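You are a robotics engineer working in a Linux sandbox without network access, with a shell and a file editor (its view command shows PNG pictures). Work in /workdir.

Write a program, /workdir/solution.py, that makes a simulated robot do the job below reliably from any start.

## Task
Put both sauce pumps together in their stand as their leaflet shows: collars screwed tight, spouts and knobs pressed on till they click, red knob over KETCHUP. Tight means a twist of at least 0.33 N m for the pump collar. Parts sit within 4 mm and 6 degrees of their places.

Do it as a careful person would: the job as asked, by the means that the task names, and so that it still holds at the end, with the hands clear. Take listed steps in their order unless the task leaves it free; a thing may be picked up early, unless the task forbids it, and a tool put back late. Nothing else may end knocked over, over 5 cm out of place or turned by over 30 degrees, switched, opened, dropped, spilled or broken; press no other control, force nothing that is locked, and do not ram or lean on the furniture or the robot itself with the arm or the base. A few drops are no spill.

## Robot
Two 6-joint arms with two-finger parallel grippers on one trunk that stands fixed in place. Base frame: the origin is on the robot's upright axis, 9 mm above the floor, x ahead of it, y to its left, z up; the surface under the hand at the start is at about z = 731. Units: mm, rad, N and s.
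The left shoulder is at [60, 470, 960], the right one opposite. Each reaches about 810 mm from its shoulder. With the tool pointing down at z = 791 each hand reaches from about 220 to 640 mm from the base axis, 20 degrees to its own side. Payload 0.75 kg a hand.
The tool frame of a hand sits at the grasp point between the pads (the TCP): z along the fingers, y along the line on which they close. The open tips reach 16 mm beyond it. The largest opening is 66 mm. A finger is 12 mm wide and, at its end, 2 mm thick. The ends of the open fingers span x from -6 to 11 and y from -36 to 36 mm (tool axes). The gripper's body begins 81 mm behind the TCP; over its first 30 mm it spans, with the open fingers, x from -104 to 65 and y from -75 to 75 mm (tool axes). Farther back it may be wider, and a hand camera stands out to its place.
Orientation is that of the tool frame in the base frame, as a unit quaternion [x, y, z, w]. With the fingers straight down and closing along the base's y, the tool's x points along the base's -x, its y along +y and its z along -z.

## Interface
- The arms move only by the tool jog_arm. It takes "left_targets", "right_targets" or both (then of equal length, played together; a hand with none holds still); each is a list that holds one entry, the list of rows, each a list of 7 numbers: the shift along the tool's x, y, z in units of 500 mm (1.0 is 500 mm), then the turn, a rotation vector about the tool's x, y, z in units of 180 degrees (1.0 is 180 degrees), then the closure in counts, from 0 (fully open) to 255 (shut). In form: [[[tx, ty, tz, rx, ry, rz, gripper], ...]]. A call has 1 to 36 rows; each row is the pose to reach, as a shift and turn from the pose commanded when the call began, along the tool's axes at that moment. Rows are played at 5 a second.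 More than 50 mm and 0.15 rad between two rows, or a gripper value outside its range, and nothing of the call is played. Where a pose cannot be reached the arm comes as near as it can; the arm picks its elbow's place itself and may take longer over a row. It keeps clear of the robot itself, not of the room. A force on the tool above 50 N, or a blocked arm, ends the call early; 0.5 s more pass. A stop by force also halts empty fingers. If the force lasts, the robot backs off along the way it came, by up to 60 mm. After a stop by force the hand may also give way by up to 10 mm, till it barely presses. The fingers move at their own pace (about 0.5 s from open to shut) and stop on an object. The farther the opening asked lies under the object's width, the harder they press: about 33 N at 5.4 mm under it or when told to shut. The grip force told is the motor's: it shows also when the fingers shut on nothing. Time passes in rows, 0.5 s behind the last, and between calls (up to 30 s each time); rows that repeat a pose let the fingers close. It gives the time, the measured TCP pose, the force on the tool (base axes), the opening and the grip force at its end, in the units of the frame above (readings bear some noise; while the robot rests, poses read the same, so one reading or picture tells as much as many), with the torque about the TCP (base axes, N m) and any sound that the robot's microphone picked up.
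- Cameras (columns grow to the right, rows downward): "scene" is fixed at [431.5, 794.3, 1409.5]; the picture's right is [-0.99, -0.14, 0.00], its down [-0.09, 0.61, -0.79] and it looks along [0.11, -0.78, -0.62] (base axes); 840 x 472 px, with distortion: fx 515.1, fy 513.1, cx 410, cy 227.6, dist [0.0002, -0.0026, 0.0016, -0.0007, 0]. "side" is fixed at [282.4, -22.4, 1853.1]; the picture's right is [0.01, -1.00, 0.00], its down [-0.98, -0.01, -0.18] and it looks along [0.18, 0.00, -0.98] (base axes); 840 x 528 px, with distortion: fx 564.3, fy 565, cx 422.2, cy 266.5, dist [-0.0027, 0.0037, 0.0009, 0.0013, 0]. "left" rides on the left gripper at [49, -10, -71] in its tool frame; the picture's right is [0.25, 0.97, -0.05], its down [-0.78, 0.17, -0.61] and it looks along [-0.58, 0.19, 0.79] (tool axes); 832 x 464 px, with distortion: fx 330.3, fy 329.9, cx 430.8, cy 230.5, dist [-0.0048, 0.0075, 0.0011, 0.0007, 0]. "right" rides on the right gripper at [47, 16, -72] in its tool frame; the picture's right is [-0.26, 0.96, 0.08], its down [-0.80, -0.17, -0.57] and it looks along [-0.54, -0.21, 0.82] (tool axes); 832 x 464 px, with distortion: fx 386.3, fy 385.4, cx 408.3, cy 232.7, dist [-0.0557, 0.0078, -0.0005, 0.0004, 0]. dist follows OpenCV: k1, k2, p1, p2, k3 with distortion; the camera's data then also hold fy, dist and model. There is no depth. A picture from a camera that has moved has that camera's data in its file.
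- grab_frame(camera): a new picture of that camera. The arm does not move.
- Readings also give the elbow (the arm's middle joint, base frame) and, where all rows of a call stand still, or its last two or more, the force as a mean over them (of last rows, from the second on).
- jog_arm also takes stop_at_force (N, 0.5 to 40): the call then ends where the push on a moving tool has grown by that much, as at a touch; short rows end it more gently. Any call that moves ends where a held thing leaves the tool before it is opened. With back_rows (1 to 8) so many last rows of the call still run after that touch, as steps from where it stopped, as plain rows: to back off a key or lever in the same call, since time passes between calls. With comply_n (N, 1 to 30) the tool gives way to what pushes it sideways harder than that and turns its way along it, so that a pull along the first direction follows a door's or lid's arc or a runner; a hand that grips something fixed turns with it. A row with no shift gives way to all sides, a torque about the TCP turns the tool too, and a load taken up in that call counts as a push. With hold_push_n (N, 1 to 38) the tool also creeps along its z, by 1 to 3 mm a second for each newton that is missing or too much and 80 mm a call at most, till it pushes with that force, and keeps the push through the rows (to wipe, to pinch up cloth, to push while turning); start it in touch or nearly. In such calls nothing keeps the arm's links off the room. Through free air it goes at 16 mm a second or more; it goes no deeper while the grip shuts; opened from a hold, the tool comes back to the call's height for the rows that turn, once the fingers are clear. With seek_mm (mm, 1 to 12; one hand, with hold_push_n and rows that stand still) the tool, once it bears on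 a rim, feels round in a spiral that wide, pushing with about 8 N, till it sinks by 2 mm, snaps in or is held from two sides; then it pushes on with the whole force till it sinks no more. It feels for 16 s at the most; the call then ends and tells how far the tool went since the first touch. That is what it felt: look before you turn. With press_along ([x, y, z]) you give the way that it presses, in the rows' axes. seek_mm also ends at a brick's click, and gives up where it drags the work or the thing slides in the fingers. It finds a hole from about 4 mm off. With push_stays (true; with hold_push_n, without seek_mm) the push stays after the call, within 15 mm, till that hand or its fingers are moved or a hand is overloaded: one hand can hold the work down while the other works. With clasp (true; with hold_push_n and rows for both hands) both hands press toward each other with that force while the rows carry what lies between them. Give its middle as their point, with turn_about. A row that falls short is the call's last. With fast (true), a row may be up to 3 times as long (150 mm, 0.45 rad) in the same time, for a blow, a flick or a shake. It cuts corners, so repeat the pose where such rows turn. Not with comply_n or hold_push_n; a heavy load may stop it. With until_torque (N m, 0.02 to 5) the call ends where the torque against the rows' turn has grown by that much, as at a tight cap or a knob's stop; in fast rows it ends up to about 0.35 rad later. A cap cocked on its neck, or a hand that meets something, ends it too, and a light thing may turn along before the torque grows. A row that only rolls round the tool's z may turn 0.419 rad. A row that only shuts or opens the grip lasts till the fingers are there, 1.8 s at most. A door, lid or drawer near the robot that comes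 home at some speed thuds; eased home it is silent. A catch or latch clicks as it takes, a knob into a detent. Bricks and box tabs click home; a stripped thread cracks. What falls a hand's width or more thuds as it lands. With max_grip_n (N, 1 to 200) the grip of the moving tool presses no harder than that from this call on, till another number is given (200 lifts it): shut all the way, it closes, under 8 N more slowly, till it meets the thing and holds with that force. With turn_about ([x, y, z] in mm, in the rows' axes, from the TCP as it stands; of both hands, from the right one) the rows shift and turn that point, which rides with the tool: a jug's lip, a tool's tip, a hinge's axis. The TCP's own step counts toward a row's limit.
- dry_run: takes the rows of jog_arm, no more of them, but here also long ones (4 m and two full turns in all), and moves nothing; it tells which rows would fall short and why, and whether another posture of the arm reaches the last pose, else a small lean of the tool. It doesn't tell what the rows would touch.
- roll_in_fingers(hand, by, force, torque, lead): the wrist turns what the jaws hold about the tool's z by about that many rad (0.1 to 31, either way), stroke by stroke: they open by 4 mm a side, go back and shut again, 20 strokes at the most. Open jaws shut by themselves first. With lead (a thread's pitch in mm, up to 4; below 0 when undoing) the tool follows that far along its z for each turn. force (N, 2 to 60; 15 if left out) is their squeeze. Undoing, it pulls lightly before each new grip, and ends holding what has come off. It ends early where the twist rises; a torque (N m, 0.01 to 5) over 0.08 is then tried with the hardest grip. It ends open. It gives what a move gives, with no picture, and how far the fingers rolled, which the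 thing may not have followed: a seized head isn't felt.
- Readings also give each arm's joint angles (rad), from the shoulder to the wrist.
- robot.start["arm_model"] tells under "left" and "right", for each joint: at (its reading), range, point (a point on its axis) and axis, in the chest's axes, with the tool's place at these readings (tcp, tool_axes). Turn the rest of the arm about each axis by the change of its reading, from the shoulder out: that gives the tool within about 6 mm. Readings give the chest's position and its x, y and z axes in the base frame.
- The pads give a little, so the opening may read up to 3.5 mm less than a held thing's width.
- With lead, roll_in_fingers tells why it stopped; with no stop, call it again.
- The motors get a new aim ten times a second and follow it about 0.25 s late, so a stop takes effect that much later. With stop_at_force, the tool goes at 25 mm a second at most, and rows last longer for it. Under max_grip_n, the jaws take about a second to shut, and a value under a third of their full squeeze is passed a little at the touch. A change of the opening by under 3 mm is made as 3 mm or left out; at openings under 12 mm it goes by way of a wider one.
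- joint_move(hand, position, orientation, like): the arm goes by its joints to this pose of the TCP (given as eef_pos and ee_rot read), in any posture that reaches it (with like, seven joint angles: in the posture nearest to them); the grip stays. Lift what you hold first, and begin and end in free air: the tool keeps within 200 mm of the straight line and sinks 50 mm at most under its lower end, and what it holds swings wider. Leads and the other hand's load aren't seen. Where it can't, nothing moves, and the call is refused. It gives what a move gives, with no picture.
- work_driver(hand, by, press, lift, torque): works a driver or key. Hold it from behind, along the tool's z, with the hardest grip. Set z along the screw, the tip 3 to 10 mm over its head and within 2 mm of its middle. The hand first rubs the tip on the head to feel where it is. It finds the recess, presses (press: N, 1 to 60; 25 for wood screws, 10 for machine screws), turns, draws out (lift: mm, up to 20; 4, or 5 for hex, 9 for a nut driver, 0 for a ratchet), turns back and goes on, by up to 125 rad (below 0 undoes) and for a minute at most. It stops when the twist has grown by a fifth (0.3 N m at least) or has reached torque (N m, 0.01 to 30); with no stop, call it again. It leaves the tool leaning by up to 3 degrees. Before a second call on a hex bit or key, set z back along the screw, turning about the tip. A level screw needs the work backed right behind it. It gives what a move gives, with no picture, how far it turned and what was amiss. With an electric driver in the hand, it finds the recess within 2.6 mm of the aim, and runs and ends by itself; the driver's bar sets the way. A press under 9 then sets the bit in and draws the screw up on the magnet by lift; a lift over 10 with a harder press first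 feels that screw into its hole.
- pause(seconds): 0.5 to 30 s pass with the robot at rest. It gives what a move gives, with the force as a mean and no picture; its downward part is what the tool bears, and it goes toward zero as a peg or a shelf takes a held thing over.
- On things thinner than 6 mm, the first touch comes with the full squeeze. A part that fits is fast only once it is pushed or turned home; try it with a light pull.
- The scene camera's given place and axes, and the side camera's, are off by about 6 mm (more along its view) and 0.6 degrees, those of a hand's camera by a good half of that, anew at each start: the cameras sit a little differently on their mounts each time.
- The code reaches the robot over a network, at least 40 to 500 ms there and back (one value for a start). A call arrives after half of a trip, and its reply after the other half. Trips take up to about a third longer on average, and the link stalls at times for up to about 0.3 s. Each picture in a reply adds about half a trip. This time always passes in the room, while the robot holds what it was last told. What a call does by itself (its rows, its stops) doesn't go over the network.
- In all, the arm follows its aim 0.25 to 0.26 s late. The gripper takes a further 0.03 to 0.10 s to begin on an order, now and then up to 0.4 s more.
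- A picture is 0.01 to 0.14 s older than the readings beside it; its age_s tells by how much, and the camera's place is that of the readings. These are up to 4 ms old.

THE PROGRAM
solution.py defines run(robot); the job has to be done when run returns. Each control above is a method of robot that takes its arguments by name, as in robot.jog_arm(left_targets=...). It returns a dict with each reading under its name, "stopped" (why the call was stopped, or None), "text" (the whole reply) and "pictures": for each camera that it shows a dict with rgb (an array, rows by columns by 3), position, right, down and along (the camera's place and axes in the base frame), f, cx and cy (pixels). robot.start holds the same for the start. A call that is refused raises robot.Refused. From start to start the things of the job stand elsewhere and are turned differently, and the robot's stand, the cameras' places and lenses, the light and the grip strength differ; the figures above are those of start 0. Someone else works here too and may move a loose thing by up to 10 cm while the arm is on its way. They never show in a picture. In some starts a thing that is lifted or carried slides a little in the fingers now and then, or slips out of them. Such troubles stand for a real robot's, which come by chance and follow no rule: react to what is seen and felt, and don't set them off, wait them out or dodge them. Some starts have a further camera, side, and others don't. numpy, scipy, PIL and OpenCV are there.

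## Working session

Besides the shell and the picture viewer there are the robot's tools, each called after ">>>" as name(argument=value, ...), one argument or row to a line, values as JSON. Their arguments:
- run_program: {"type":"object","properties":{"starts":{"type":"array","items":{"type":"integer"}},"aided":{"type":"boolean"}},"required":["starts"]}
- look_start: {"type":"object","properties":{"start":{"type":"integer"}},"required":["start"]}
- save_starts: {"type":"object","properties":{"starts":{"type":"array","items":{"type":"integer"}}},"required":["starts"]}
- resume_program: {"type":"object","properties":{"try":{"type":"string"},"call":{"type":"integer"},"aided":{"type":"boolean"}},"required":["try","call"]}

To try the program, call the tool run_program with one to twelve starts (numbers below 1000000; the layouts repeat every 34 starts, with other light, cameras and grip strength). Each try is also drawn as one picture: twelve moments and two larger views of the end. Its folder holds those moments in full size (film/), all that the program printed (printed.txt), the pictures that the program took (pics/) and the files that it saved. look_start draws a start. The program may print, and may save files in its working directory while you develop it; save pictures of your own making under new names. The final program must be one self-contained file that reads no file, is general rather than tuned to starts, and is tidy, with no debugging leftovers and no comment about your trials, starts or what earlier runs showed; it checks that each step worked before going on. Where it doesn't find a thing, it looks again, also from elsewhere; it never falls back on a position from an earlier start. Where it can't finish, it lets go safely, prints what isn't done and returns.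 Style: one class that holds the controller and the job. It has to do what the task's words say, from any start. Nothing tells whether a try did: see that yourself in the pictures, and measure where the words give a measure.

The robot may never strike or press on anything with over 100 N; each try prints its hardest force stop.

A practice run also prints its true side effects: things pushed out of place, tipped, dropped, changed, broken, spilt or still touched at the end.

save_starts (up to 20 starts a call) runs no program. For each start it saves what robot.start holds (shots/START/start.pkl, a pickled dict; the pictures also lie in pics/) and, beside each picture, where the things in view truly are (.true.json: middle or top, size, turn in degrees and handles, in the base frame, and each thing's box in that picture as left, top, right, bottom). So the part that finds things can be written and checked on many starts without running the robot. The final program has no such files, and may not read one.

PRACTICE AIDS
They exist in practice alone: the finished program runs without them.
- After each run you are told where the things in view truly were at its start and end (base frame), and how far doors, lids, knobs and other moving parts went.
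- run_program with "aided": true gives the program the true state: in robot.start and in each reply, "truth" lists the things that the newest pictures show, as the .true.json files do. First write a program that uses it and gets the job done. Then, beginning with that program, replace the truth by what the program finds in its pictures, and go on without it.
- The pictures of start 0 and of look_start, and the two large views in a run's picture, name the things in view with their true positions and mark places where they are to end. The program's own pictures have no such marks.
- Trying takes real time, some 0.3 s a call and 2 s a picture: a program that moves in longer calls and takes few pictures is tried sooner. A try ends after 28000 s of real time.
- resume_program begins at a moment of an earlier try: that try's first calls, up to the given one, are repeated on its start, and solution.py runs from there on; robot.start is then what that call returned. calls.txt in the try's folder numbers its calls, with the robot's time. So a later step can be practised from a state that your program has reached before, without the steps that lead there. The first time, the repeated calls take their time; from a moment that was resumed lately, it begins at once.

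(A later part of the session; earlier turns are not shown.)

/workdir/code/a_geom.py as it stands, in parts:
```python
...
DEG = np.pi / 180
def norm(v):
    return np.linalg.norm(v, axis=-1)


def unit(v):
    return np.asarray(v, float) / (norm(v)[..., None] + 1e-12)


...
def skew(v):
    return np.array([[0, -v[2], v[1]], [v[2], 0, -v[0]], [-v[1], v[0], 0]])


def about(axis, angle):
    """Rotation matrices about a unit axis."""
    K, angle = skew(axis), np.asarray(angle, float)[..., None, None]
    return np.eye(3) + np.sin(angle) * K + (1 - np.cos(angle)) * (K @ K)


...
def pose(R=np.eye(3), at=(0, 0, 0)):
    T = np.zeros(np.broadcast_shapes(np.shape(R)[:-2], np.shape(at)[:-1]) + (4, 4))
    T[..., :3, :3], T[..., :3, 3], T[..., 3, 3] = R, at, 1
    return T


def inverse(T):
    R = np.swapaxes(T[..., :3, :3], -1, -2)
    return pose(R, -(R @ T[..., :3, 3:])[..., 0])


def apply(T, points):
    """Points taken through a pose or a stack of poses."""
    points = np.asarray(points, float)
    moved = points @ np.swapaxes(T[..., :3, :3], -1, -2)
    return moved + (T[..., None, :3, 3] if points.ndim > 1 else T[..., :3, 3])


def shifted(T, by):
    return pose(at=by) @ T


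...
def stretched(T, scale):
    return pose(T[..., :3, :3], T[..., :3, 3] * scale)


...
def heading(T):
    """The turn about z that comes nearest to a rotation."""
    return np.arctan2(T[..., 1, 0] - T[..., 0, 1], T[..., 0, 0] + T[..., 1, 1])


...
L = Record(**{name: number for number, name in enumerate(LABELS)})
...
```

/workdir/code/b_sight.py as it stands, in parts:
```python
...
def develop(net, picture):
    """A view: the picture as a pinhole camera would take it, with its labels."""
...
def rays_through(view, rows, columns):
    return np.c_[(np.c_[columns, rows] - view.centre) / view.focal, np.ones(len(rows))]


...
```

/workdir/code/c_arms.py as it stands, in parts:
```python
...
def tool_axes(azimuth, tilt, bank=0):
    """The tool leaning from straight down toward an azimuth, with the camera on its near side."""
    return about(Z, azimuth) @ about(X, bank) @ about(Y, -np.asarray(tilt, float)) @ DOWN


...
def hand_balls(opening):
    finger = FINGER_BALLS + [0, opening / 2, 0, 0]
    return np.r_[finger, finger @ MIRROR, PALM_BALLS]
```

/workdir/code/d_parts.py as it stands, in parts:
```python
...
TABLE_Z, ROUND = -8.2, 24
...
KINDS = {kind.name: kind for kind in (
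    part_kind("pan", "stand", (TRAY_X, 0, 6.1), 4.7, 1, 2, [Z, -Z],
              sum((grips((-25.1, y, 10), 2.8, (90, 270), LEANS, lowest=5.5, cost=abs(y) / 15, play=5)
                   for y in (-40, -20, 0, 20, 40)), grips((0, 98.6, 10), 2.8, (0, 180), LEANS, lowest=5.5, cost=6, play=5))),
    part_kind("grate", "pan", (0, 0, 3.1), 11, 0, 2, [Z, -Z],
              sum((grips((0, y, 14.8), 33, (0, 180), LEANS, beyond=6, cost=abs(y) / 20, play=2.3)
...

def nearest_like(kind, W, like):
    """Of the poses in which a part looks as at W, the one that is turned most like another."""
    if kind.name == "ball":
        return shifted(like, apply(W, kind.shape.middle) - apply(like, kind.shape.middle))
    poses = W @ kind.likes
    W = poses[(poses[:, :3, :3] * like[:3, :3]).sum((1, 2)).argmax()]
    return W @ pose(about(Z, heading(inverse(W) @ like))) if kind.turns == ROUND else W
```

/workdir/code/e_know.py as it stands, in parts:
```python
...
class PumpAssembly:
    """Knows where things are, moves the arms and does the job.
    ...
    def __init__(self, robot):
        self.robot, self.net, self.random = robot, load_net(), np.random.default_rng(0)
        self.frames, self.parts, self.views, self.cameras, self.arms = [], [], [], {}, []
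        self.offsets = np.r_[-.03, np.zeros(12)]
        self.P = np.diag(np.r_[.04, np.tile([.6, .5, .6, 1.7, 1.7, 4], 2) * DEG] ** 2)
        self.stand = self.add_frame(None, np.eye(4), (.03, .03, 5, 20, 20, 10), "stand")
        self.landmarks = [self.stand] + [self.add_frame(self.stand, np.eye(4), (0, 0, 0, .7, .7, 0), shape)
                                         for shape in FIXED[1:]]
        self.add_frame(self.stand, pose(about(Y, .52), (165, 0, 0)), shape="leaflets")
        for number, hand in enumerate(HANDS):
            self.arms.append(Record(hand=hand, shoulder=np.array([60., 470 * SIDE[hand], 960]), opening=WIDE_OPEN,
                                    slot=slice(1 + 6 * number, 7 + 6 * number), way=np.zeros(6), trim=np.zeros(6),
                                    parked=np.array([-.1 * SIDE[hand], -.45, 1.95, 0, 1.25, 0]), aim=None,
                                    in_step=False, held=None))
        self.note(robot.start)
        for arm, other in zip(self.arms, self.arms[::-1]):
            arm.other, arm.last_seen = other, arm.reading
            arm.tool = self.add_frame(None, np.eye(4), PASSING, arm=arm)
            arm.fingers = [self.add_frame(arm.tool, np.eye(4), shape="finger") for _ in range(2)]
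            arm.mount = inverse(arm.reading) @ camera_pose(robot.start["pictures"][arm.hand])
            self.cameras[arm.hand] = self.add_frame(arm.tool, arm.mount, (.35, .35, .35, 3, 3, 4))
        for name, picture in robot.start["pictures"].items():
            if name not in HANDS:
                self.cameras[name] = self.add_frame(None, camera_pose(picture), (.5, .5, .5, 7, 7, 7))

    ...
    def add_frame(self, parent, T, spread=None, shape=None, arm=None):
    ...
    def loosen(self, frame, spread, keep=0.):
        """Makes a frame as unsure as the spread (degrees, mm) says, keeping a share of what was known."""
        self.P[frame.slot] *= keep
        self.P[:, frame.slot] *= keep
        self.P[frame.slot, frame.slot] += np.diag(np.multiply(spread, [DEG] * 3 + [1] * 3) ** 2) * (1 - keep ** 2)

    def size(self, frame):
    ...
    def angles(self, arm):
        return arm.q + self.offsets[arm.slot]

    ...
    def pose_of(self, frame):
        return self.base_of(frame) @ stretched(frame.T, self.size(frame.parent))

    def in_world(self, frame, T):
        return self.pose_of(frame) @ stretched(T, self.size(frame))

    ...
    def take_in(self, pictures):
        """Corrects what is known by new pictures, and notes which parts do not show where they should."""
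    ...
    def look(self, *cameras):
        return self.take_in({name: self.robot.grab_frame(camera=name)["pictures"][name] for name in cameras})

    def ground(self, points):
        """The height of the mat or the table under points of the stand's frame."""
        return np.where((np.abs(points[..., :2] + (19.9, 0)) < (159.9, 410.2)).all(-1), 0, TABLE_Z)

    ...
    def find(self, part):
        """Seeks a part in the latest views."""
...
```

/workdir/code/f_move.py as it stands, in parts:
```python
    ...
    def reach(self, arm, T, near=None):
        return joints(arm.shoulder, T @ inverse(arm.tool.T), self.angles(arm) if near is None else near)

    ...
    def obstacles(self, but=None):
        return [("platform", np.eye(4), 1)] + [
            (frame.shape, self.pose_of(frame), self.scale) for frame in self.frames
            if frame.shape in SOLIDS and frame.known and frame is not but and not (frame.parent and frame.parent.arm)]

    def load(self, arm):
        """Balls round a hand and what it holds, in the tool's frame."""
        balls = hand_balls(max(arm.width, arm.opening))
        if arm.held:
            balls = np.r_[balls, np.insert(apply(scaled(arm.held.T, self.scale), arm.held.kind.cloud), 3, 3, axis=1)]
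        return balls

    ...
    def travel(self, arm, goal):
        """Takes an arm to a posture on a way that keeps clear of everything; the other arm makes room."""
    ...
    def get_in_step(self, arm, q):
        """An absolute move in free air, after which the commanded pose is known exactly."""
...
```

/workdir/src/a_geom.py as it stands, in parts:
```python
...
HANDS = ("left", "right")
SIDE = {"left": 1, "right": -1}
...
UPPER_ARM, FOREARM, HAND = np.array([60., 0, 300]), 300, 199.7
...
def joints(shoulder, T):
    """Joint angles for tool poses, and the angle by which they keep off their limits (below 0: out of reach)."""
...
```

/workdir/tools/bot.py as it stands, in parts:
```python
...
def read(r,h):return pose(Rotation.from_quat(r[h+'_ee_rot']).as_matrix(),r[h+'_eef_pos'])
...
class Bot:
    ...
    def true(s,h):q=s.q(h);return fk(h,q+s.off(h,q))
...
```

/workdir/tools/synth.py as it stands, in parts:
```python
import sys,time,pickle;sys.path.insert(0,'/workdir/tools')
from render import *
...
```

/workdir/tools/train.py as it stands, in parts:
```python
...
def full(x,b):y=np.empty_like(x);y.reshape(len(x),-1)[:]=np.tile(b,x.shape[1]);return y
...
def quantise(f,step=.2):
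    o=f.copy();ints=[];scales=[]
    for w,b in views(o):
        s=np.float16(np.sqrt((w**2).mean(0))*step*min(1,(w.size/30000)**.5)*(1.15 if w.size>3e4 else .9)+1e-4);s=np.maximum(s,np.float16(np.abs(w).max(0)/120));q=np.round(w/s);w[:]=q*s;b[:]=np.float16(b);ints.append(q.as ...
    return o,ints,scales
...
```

```bash
cd /workdir; python - <<'E'
p='/workdir/code/d_parts.py';s=open(p).read()
a=s.index("def nearest_like")
s=s[:a]+'''def nearest_like(kind, W, like, scale=1):
    """Of the poses in which a part looks as at W, the one that is turned most like another."""
    if kind.name == "ball":
        return shifted(like, apply(W - like, kind.shape.middle * scale))
    poses = W @ stretched(kind.likes, scale)
    W = poses[(poses[:, :3, :3] * like[:3, :3]).sum((1, 2)).argmax()]
    return W @ pose(about(Z, heading(inverse(W) @ like))) if kind.turns == ROUND else W


def backed(T, by):
    """A tool pose drawn back, half along the fingers and half upward."""
    return shifted(T, unit(Z - T[..., :3, 2]) * by)


'''
open(p,'w').write(s)
p='/workdir/code/e_know.py';s=open(p).read()
s=s.replace('''        self.P[frame.slot, frame.slot] += np.diag(np.multiply(spread, [DEG] * 3 + [1] * 3) ** 2) * (1 - keep ** 2)
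''','''        root = np.diag(np.multiply(spread, [DEG] * 3 + [1] * 3))
        if frame.scales and frame.parent and frame.parent.arm:
            root[3:, :3] = skew(TIPS / 2 - frame.T[:3, 3]) @ root[:3, :3]
        self.P[frame.slot, frame.slot] += root @ root.T * (1 - keep ** 2)
''')
open(p,'w').write(s)
E
cat > code/g_plan.py <<'E'
    # --------------------------------------------------------------------------------------------- planning

    def grips_of(self, kind):
        return stretched(kind.grips, self.scale) @ pose(at=-TIPS)

    def crowding(self, tools, openings, obstacles):
        """The cost of being near to things, at tool poses and on the way there."""
        cost = np.zeros(len(tools))
        for back, opening in itertools.product((0, 14, 34), np.unique(openings)):
            i = np.flatnonzero((openings == opening) & np.isfinite(cost))
            room = self.room(backed(tools[i], back), hand_balls(opening * self.scale), obstacles, 12)
            cost[i] = np.maximum(cost[i], np.where(room < .5, np.inf, 8 * np.exp(-np.abs(room) / 2.5) - .06).sum(0))
        return cost

    def strain(self, arm, tools, lift):
        """The cost of tool poses to an arm that must also lift them and draw them back."""
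        cost, i = np.full(len(tools), np.inf), np.flatnonzero(tools[:, 2, 2] < .1)
        i = i[norm(tools[i, :3, 3] - HAND * tools[i, :3, 2] - arm.shoulder) < norm(UPPER_ARM) + FOREARM]
        q, margin = joints(arm.shoulder, tools[i])
        moved, margins = joints(arm.shoulder, np.array([shifted(tools[i], lift * Z), backed(tools[i], 45)]), q)
        margin, bend = np.minimum(margin, margins.min(0)), (np.r_[q[None], moved][..., 4] * np.sign(q[:, 4])).min(0)
        cost[i] = np.where(margin < 0, np.inf, 1.5 * np.exp(-np.abs(margin) / .06) + 6 * np.exp(-bend.clip(0) / .14)
                           + .15 * (q[:, 3] ** 2 + q[:, 5] ** 2) + 2 * (1 + tools[i, 2, 2]) ** 2)
        return cost

    def holds(self, arm, part, places, grips, openings, lift):
        """For each place of a part and each grip, the least cost of holding it so, and the tool's pose."""
        tools = places[:, None, None] @ stretched(part.kind.likes, self.scale) @ grips[:, None]
        shape, tools = tools.shape[:3], tools.reshape(-1, 4, 4)
        cost = self.strain(arm, tools, lift)
        i = np.flatnonzero(np.isfinite(cost))
        cost[i] += self.crowding(tools[i], np.broadcast_to(openings[:, None], shape).ravel()[i], self.obstacles(part))
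        best = cost.reshape(shape).argmin(2) + np.arange(0, len(cost), shape[2]).reshape(shape[:2])
        return cost[best], tools[best]

    def spots(self, part):
        """Poses in which a part can be laid down in the open, for a new grip or for the other hand."""
        kind, stand = part.kind, self.pose_of(self.stand)
        things = [thing for thing in self.obstacles(part) if thing[0] != "mat"]
        points = np.array(list(itertools.product(range(-290, 100, 15), range(-400, 401, 20), [0.])))
        points[:, 2] = self.ground(points)
        rim = min(kind.shape.radius, 65) + 12
        points = points[np.ptp(self.ground(points[:, None] + rim * np.array([X, Y, -X, -Y, 0 * Z])), axis=1) == 0]
        places = stand @ pose(at=points * self.scale)
        room = self.room(places, np.array([[0, 0, 10, 0], [0, 0, 60, 0]]), things, rim + 70).min(0)
        points = points[np.unique([(norm(places[:, :2, 3] - wish) - 5 * room).argmin()
                                   for wish in ((340, 0), (380, 260), (380, -260))])]
        poses = np.array([pose(about(Z, azimuth * DEG), point) @ rest for point in points
                          for rest in kind.rests[:2 if kind.turns == ROUND or kind.name == "spout" else 1]
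                          for azimuth in range(0, 360 // kind.turns if abs(rest[2, 2]) > .99 else 360, 30)])
        poses = poses[np.ptp(self.ground(apply(poses, kind.cloud)), axis=1) == 0]
        poses = stand @ stretched(poses, self.scale)
        return poses[self.room(poses, np.insert(kind.cloud * self.scale, 3, 0, axis=1), things, 20).min(0) > 15]

    def plan(self, part, goal, patience):
        """The cost, the arm and the grip for taking a part, and the spot where it has to be laid down first, if any."""
        kind, grips = part.kind, self.grips_of(part.kind)
        own = kind.costs + self.crowding(grips, kind.openings, [(kind.name, np.eye(4), self.scale)]) / 2

        def costs(places, lift, wanted):
            found = np.full((len(places), 2, len(grips)), np.inf)
            for number, arm in enumerate(self.arms):
                i = np.flatnonzero(np.isfinite(np.broadcast_to(wanted, (2, len(grips)))[number]))
                if len(i) and len(places):
                    found[:, number, i] = self.holds(arm, part, places, grips[i], kind.openings[i], lift)[0]
            return found

        start = costs(self.pose_of(part)[None], 35, own)[0] + own
        end = costs(goal[None], kind.mouth - kind.drop + 14, own)[0]
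        totals, spots = (start + end)[None], []
        if not totals.min() < start.min() + (end + own).min() + patience and np.isfinite(start.min() + end.min()):
            spots = self.spots(part)
            for wanted in (np.minimum(start, end), own):
                between, onward = costs(spots, 30, wanted), end
                for _ in range(3):
                    via = between + (between + own + onward).min((1, 2), keepdims=True) + patience
                    onward = np.minimum(end, via.min(0, initial=np.inf))
                totals = start + np.r_[end[None], via]
                if totals.min() < 30 + patience:
                    break
        spot, number, grip = np.unravel_index(totals.argmin(), totals.shape)
        return Record(cost=totals.min(), arm=self.arms[number], grip=grip, spot=spots[spot - 1] if spot else None)

E
cat > code/h_job.py <<'E'
    # ------------------------------------------------------------------------------------------------ steps

    def find_stand(self, pictures):
        """Places the stand by the fixed cameras, then the hands by the stand."""
        fixed, middles = {name: picture for name, picture in pictures.items() if name not in HANDS}, []
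        for name, picture in fixed.items():
            view, C = develop(self.net, picture), self.cameras[name].T
            rays = rays_through(view, *np.nonzero((view.labels == L.rim) | (view.labels == L.well))) @ C[:3, :3].T
            middles.append(C[:3, 3] + rays * (830 - C[2, 3]) / rays[:, 2:])
        middles = np.concatenate(middles)
        if len(middles) < 50:
            return False
        self.stand.T = pose(at=np.median(middles, 0) - 80 * Z)
        fits = [self.take_in(fixed)] + [self.take_in({hand: pictures[hand]}) for hand in HANDS]
        return np.mean(fits) > .4

    def survey(self):
        """Finds the stand and all the parts."""
        if not self.find_stand(self.robot.start["pictures"]):
            raise RuntimeError("the stand is not to be seen")
        for arm in self.arms:
            self.get_in_step(arm, self.angles(arm))
        for arm in self.arms:
            for x, y, z, azimuth, tilt in ((-130, 110, 190, -15, 0), (-90, 300, 170, 0, -10), (-60, 440, 170, -65, 5)):
                T = pose(tool_axes(azimuth * DEG * SIDE[arm.hand], tilt * DEG), (x, y * SIDE[arm.hand], z))
                self.travel(arm, self.reach(arm, self.in_world(self.stand, T))[0].clip([-3, -3, .6, -3, -3, -3]))
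                self.look(arm.hand)
        for kind in sorted(KINDS.values(), key=lambda kind: -kind.shape.radius):
            for _ in range(1 if kind.name in ("pan", "grate") else 2):
                part = self.add_frame(self.stand, np.eye(4), np.zeros(6), kind.name)
                part.kind, part.bay = kind, None
                self.parts.append(part)
                self.find(part)

E
cat > code/z_end.py <<'E'

def run(robot):
    PumpAssembly(robot).run()


E
cat > tools/build.py <<'E'
"""python tools/build.py [NET] -> /workdir/build/sol.py"""
import sys,glob,os,lzma,base64,numpy as np
sys.path.insert(0,'/workdir/tools');os.makedirs('/workdir/build',exist_ok=True)
if len(sys.argv)>1:
    import train
    _,ints,sc=train.quantise(np.load(f'/workdir/data/{sys.argv[1]}.npy'))
    raw=b''.join(sc[2*k].tobytes()+sc[2*k+1].tobytes()+q.tobytes() for k,q in enumerate(ints))
    t=base64.b85encode(lzma.compress(raw,lzma.FORMAT_XZ,filters=[dict(id=lzma.FILTER_LZMA2,preset=9|lzma.PRESET_EXTREME,lc=0,lp=0,pb=0)])).decode()
    open('/workdir/build/weights.txt','w').write('WEIGHTS = """\n'+'\n'.join(t[i:i+120] for i in range(0,len(t),120))+'\n"""\n')
s=''.join(open(f).read() for f in sorted(glob.glob('/workdir/code/*.py')))
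open('/workdir/build/sol.tmp','w').write(s+(open('/workdir/build/weights.txt').read() if os.path.exists('/workdir/build/weights.txt') else ''));os.replace('/workdir/build/sol.tmp','/workdir/build/sol.py')
compile(s,'sol','exec');print(s.count('\n'),'lines',os.path.getsize('/workdir/build/sol.py'),'bytes')
E
python tools/build.py
sed -n 1,60p tools/synth.py | cut -c1-330; python - <<'E'
import json
t=json.load(open('/workdir/shots/3/pics/000_scene.true.json'));print(json.dumps(t)[:700])
E
```

```text
1250 lines 68380 bytes
import sys,time,pickle;sys.path.insert(0,'/workdir/tools')
from render import *
cv2.setNumThreads(1)
rng=np.random.default_rng(int(sys.argv[1]) if len(sys.argv)>1 else 0);Un=rng.uniform;G=rng.normal;P=lambda p:rng.random()<p
def lighting(look):
    az=Un(0,6.28,5);el=np.r_[Un(.6,1.35,2),Un(.25,1,3)];look.ld=np.c_[np.cos(az)*np.cos(el),np.sin(az)*np.cos(el),np.sin(el),Un(.04,.13,5)**2]
    k=Un(.3,1,5)*[1.5,1.3,1,1,1];a=Un(.25,.5);look.lc=(k/(k@np.sin(el))*(1-a))[:,None]*np.exp(G(0,.03,(5,3)));look.amb=a*np.array([1,.97,.88])*np.exp(G(0,.03,3))
    look.envk=a*Un(2.2,4);look.envrot=.5+(G(0,.05) if P(.5) else Un(0,1));look.bgk=Un(.5,1.2);look.env=rng.integers(3);look.seed=Un(0,1,3);look.cloud=Un(.05,.7);look.gloss=Un(.04,.085)
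def materials():
    m=np.ones((16,4));j=lambda s,t=.03:np.exp(G(0,s)+G(0,t,3))
    m[TABLE]=*(np.array([.56,.56,.56])*j(.12) if P(.93) else Un(.15,.6)*j(0,.3)),Un(.4,.7);m[MAT]=*(np.array([.033,.17,.088])*j(.2,.13)),Un(.4,.6);m[ROBOT]=*(.03*j(.3)),Un(.38,.6);m[PLAT]=*(.05*j(.3)),.5
    s=np.array([.72,.71,.67])*j(.08,.015);m[STEEL]=*s,Un(.25,.42);m[CHROME]=*s,Un(.2,.38);m[BLACK]=*(.02*j(.3,.05)),Un(.35,.55);m[WHITE]=*(np.array([.8,.79,.72])*j(.06,.02)),Un(.3,.55)
    m[KNOB]=*(np.array([.62,.025,.02])*j(.12,.15)),Un(.3,.5);m[YELLOW]=*(np.array([.8,.5,.02])*j(.08,.08)),Un(.3,.5);m[LABK]=*j(.1,.07),.55;m[LABM]=*j(.1,.07),.55;m[LEAF1]=m[LEAF2]=*(1.05*j(.1,.02)),.7;m[CARD]=*(np.array([.62,.6,.54])*j(.1)),.7
    return m
HOME=dict(pan=(-135,230),grate=(-135,-230),jar=(75,180),lid=(75,305),barrel=(-19.7,175.2),ball=(-81.8,325.4),spring=(-19.7,305.3),plunger=(-19.7,240.3),collar=(-75,180),knob=(-75,250),spout=(-11.6,375.5))
PZ={}
def seat(k,s):
    if k in('pan','grate'):return pose(about(Z,G(0,.008)),(TRAY_X+G(0,.8),G(0,1.5),6.1 if k=='pan' else 9.2))
    z=dict(jar=6.1,lid=92.1,barrel=31.7,ball=37,spring=Un(45,62),plunger=PZ[s],collar=103.8+(Un(0,9) if P(.4) else 0),knob=PZ[s]+Un(50,60),spout=100.3+(Un(0,6) if P(.2) else 0))[k]
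    return pose(about(Z,G(0,.015)),(dict(jar=0,lid=0,spout=SOCKET_X).get(k,NECK_X),s*BAY_Y,z))
def rest(k,xy,odd=True):
    R=np.eye(3)
    if k=='spout':R=about(X,rng.choice([-1,1])*(np.pi/2+Un(-.05,.25)))@about(Z,G(0,.12))
    elif odd and P(.2 if k not in('jar','lid','pan','grate') else .05):R=about(Y,np.pi if P(.3) or k in('lid','pan','grate') else np.pi/2-(.44 if k=='knob' else -.07 if k=='plunger' else 0))
    elif odd and P(.12):R=about(Y,G(0,.2))
    T=pose(about(Z,G(0,.25) if k in('pan','grate') and P(.8) else Un(0,6.28))@R);T[:2,3]=xy-apply(T,MESHES[k].middle)[:2];T[2,3]=-apply(T,MESHES[k].V)[:,2].min()-8.2*(xy[0]<-195 or abs(xy[1])>425);return T
def foot(k,T):
    V=apply(T,MESHES[k].V)[:,:2];return cv2.convexHull(V.astype('f'))
GRIP=dict(barrel=[(90,35),(70,27.4)],ball=[(8,16)],spring=[(42,19.5),(30,19.5)],plunger=[(62,11.8),(45,11.8)],collar=[(15,48.5)],knob=[(21,42)])
def grasp(k,T,side):
    """tool pose and width"""
    hd=-side*Un(-.3,1.4);tl=Un(0,1.2);a=np.array([np.sin(tl)*np.cos(hd),np.sin(tl)*np.sin(hd),-np.cos(tl)]);R=T[:3,:3]
    if k in GRIP or k=='lid':
        if k=='lid':c,w=((NECK_X,0,18),37.5) if P(.8) else ((SOCKET_X,0,16),20.8)
        else:z,w=GRIP[k][rng.integers(len(GRIP[k]))];c=(0,0,z)
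        y=np.cross(R[:,2] if k!='ball' else Z,a+.01*X)
    else:
        sg=rng.choice([-1,1]);o=dict(pan=[((0,G(0,30),9),53,X),((sg*25,G(0,30),10),3,X)],grate=[((0,G(0,30),13),43,X),((0,13*rng.integers(-2,3),14),7,Y)],jar=[((sg*49,G(0,15),80),2.4,X),((G(0,15),sg*44,80),2.4,Y)],
            spout=[((0,0,25),17,Y),((-Un(10,45),0,52),9.3,Y),((-Un(15,45),0,52),9.3,Z),((0,0,25),17,X),((0,0,25),17,about(Z,Un(0,6))@X)])[k];c,w,y=o[rng.integers(len(o))];y=R@y
    y=unit(y);a=unit(a-y*(a@y));x=np.cross(y,a)
    if (x@[np.cos(hd),np.sin(hd),1]>0)!=P(.15):x,y=-x,-y
    return pose(np.c_[x,y,a],apply(T,c)-a*Un(2,13)-x*G(3,2)),w
def mount(side):
    al=unit(np.array([-.59,side*.13,.79])+G(0,.05,3));r=unit(np.cross(np.cross(al,Y+side*G(.2,.08)*X),al));return pose(np.c_[r,np.cross(al,r),al],np.array([50,-side*14,-71])+G(0,[4,4,2.5]))
def aim(eye,at,roll=0):
    a=unit(at-eye);r=unit(np.cross(a,Z+1e-3*X));return pose(np.c_[r,np.cross(a,r),a]@about(Z,roll),eye)
def arm(T,w,M,side,base,k):
    sh=base+[0,470*side,0];wr=apply(T,(0,0,-200*k));q,ok=joints(sh,T);up,fo,_,_=links(sh,q);fo=shifted(fo,wr-apply(fo,300*X));S=scaled(T,k)
    return [('finger',S@F,0) for F in finger_poses(w)]+[('palm',S,0),('cam',S@M,0),('forearm',fo,0),('upper arm',up,0)]
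ORDER=[('pan',1),('grate',-1)]+[(k,s) for k in 'jar lid barrel ball spring plunger collar knob spout'.split() for s in(1,-1)]
def scene():
    PZ[1]=Un(88,114);PZ[-1]=PZ[1]+G(0,2);k_=Un(1,1.08);base=np.array([-Un(500,590),G(0,50),Un(200,230)]);lx=Un(158,178);I=np.eye(4);fl=rng.choice([-1,1])
    items=[(n,I,0) for n in FIXED]+[('table',pose(about(Z,G(0,.04)),(G(10,20),G(0,40),0)),0),('platform',pose(about(Z,G(0,.04)),base+[140,0,-130]),0),('leaf1',pose(about(Y,.52),(lx,Un(5,35),-7)),0),('leaf2',pose(about(Y,.52),(lx,-Un(5,35),-7)),0),('foot',pose(at=(lx,0,0)),0)]
    order=[(k,s if k in('pan','grate') else s*fl) for k,s in ORDER];stage=0 if P(.12) else rng.integers(0,21);parts=[]
    used=[foot('stand',I)];held=[foot(f'holder{n}',I) for n in range(10)];off={s:np.r_[G(0,1,2),0] for s in(1,-1)};ky=rng.choice([-1,1])
    for n,(k,s) in enumerate(order):
        if n<stage:T=shifted(seat(k,s),off[s]*(n>1))
        else:
            h=np.array(HOME[k])*[1,1 if n<2 else s]
            if k in('barrel','ball','spring','plunger','spout') and P(.25):T=pose(about(Z,Un(0,6.28)),(*h,3.5*(k=='ball')))
{"time_s": 0.0, "things": [{"name": "drip pan", "centre": [487.0, 221.0, 753.0], "size": [187.0, 50.0, 13.0], "yaw": 92.0, "tilt": 0, "foot_top_z": [746.0, 759.0], "box": [382, 304, 476, 402]}, {"name": "drip grate", "centre": [499.0, -254.0, 754.0], "size": [177.0, 40.0, 15.0], "yaw": 92.0, "tilt": 0, "foot_top_z": [746.0, 761.0], "box": [538, 170, 593, 221]}, {"name": "pump barrel", "centre": [606.0, 141.0, 791.0], "size": [33.0, 33.0, 89.0], "yaw": 146.0, "tilt": 0, "foot_top_z": [746.0, 835.0], "box": [394, 242, 414, 283]}, {"name": "valve ball", "centre": [473.0, 346.0, 754.0], "size": [15.0, 15.0, 15.0], "yaw": 27.0, "tilt": 0, "foot_top_z": [746.0, 761.0], "box": [381, 405, 391,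 417]}
```

```bash
cd /workdir && ls code tools data && tail -3 /tmp/train11.log /tmp/train12.log; ps aux | grep -E "synth|train" | head; wc -l code/*.py
```

```text
code:
a_geom.py
b_sight.py
c_arms.py
d_parts.py
e_know.py
f_move.py
g_plan.py
h_job.py
z_end.py

data:
leaf_raw.npy
pano_raw.npy
syn_11_0.npy
syn_11_1.npy
syn_11_2.npy
syn_11_3.npy
syn_11_4.npy
syn_11_5.npy
syn_11_6.npy
syn_11_7.npy
syn_11_8.npy
syn_12_0.npy
syn_12_1.npy
syn_12_2.npy
syn_12_3.npy
syn_12_4.npy
syn_12_5.npy
syn_12_6.npy
syn_12_7.npy
syn_12_8.npy
syn_12_9.npy

tools:
__pycache__
ba.py
bot.py
build.py
crops.py
env.sh
ffit.py
geo.py
geom0.py
glenv.sh
kerr.py
kin.py
leaf.py
m2.py
measure0.py
pano.py
render.py
scales.json
sheet.py
show.py
synth.py
train.py
zoom.py
agent     2860  0.0  0.1   5260  4224 ?        SNs  10:30   0:00 bash -c while [ ! -f data/syn_11_16.npy ]; do sleep 3; done; sleep 0; python tools/train.py n1 26000 0.004 0
agent     2863  0.0  0.1   5260  4248 ?        SNs  10:30   0:00 bash -c while [ ! -f data/syn_12_16.npy ]; do sleep 3; done; sleep 3; python tools/train.py n1 26000 0.004 0
  315 code/a_geom.py
   98 code/b_sight.py
   98 code/c_arms.py
  126 code/d_parts.py
  291 code/e_know.py
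  200 code/f_move.py
   83 code/g_plan.py
   34 code/h_job.py
    5 code/z_end.py
 1250 totaltail: option used in invalid context -- 3
```

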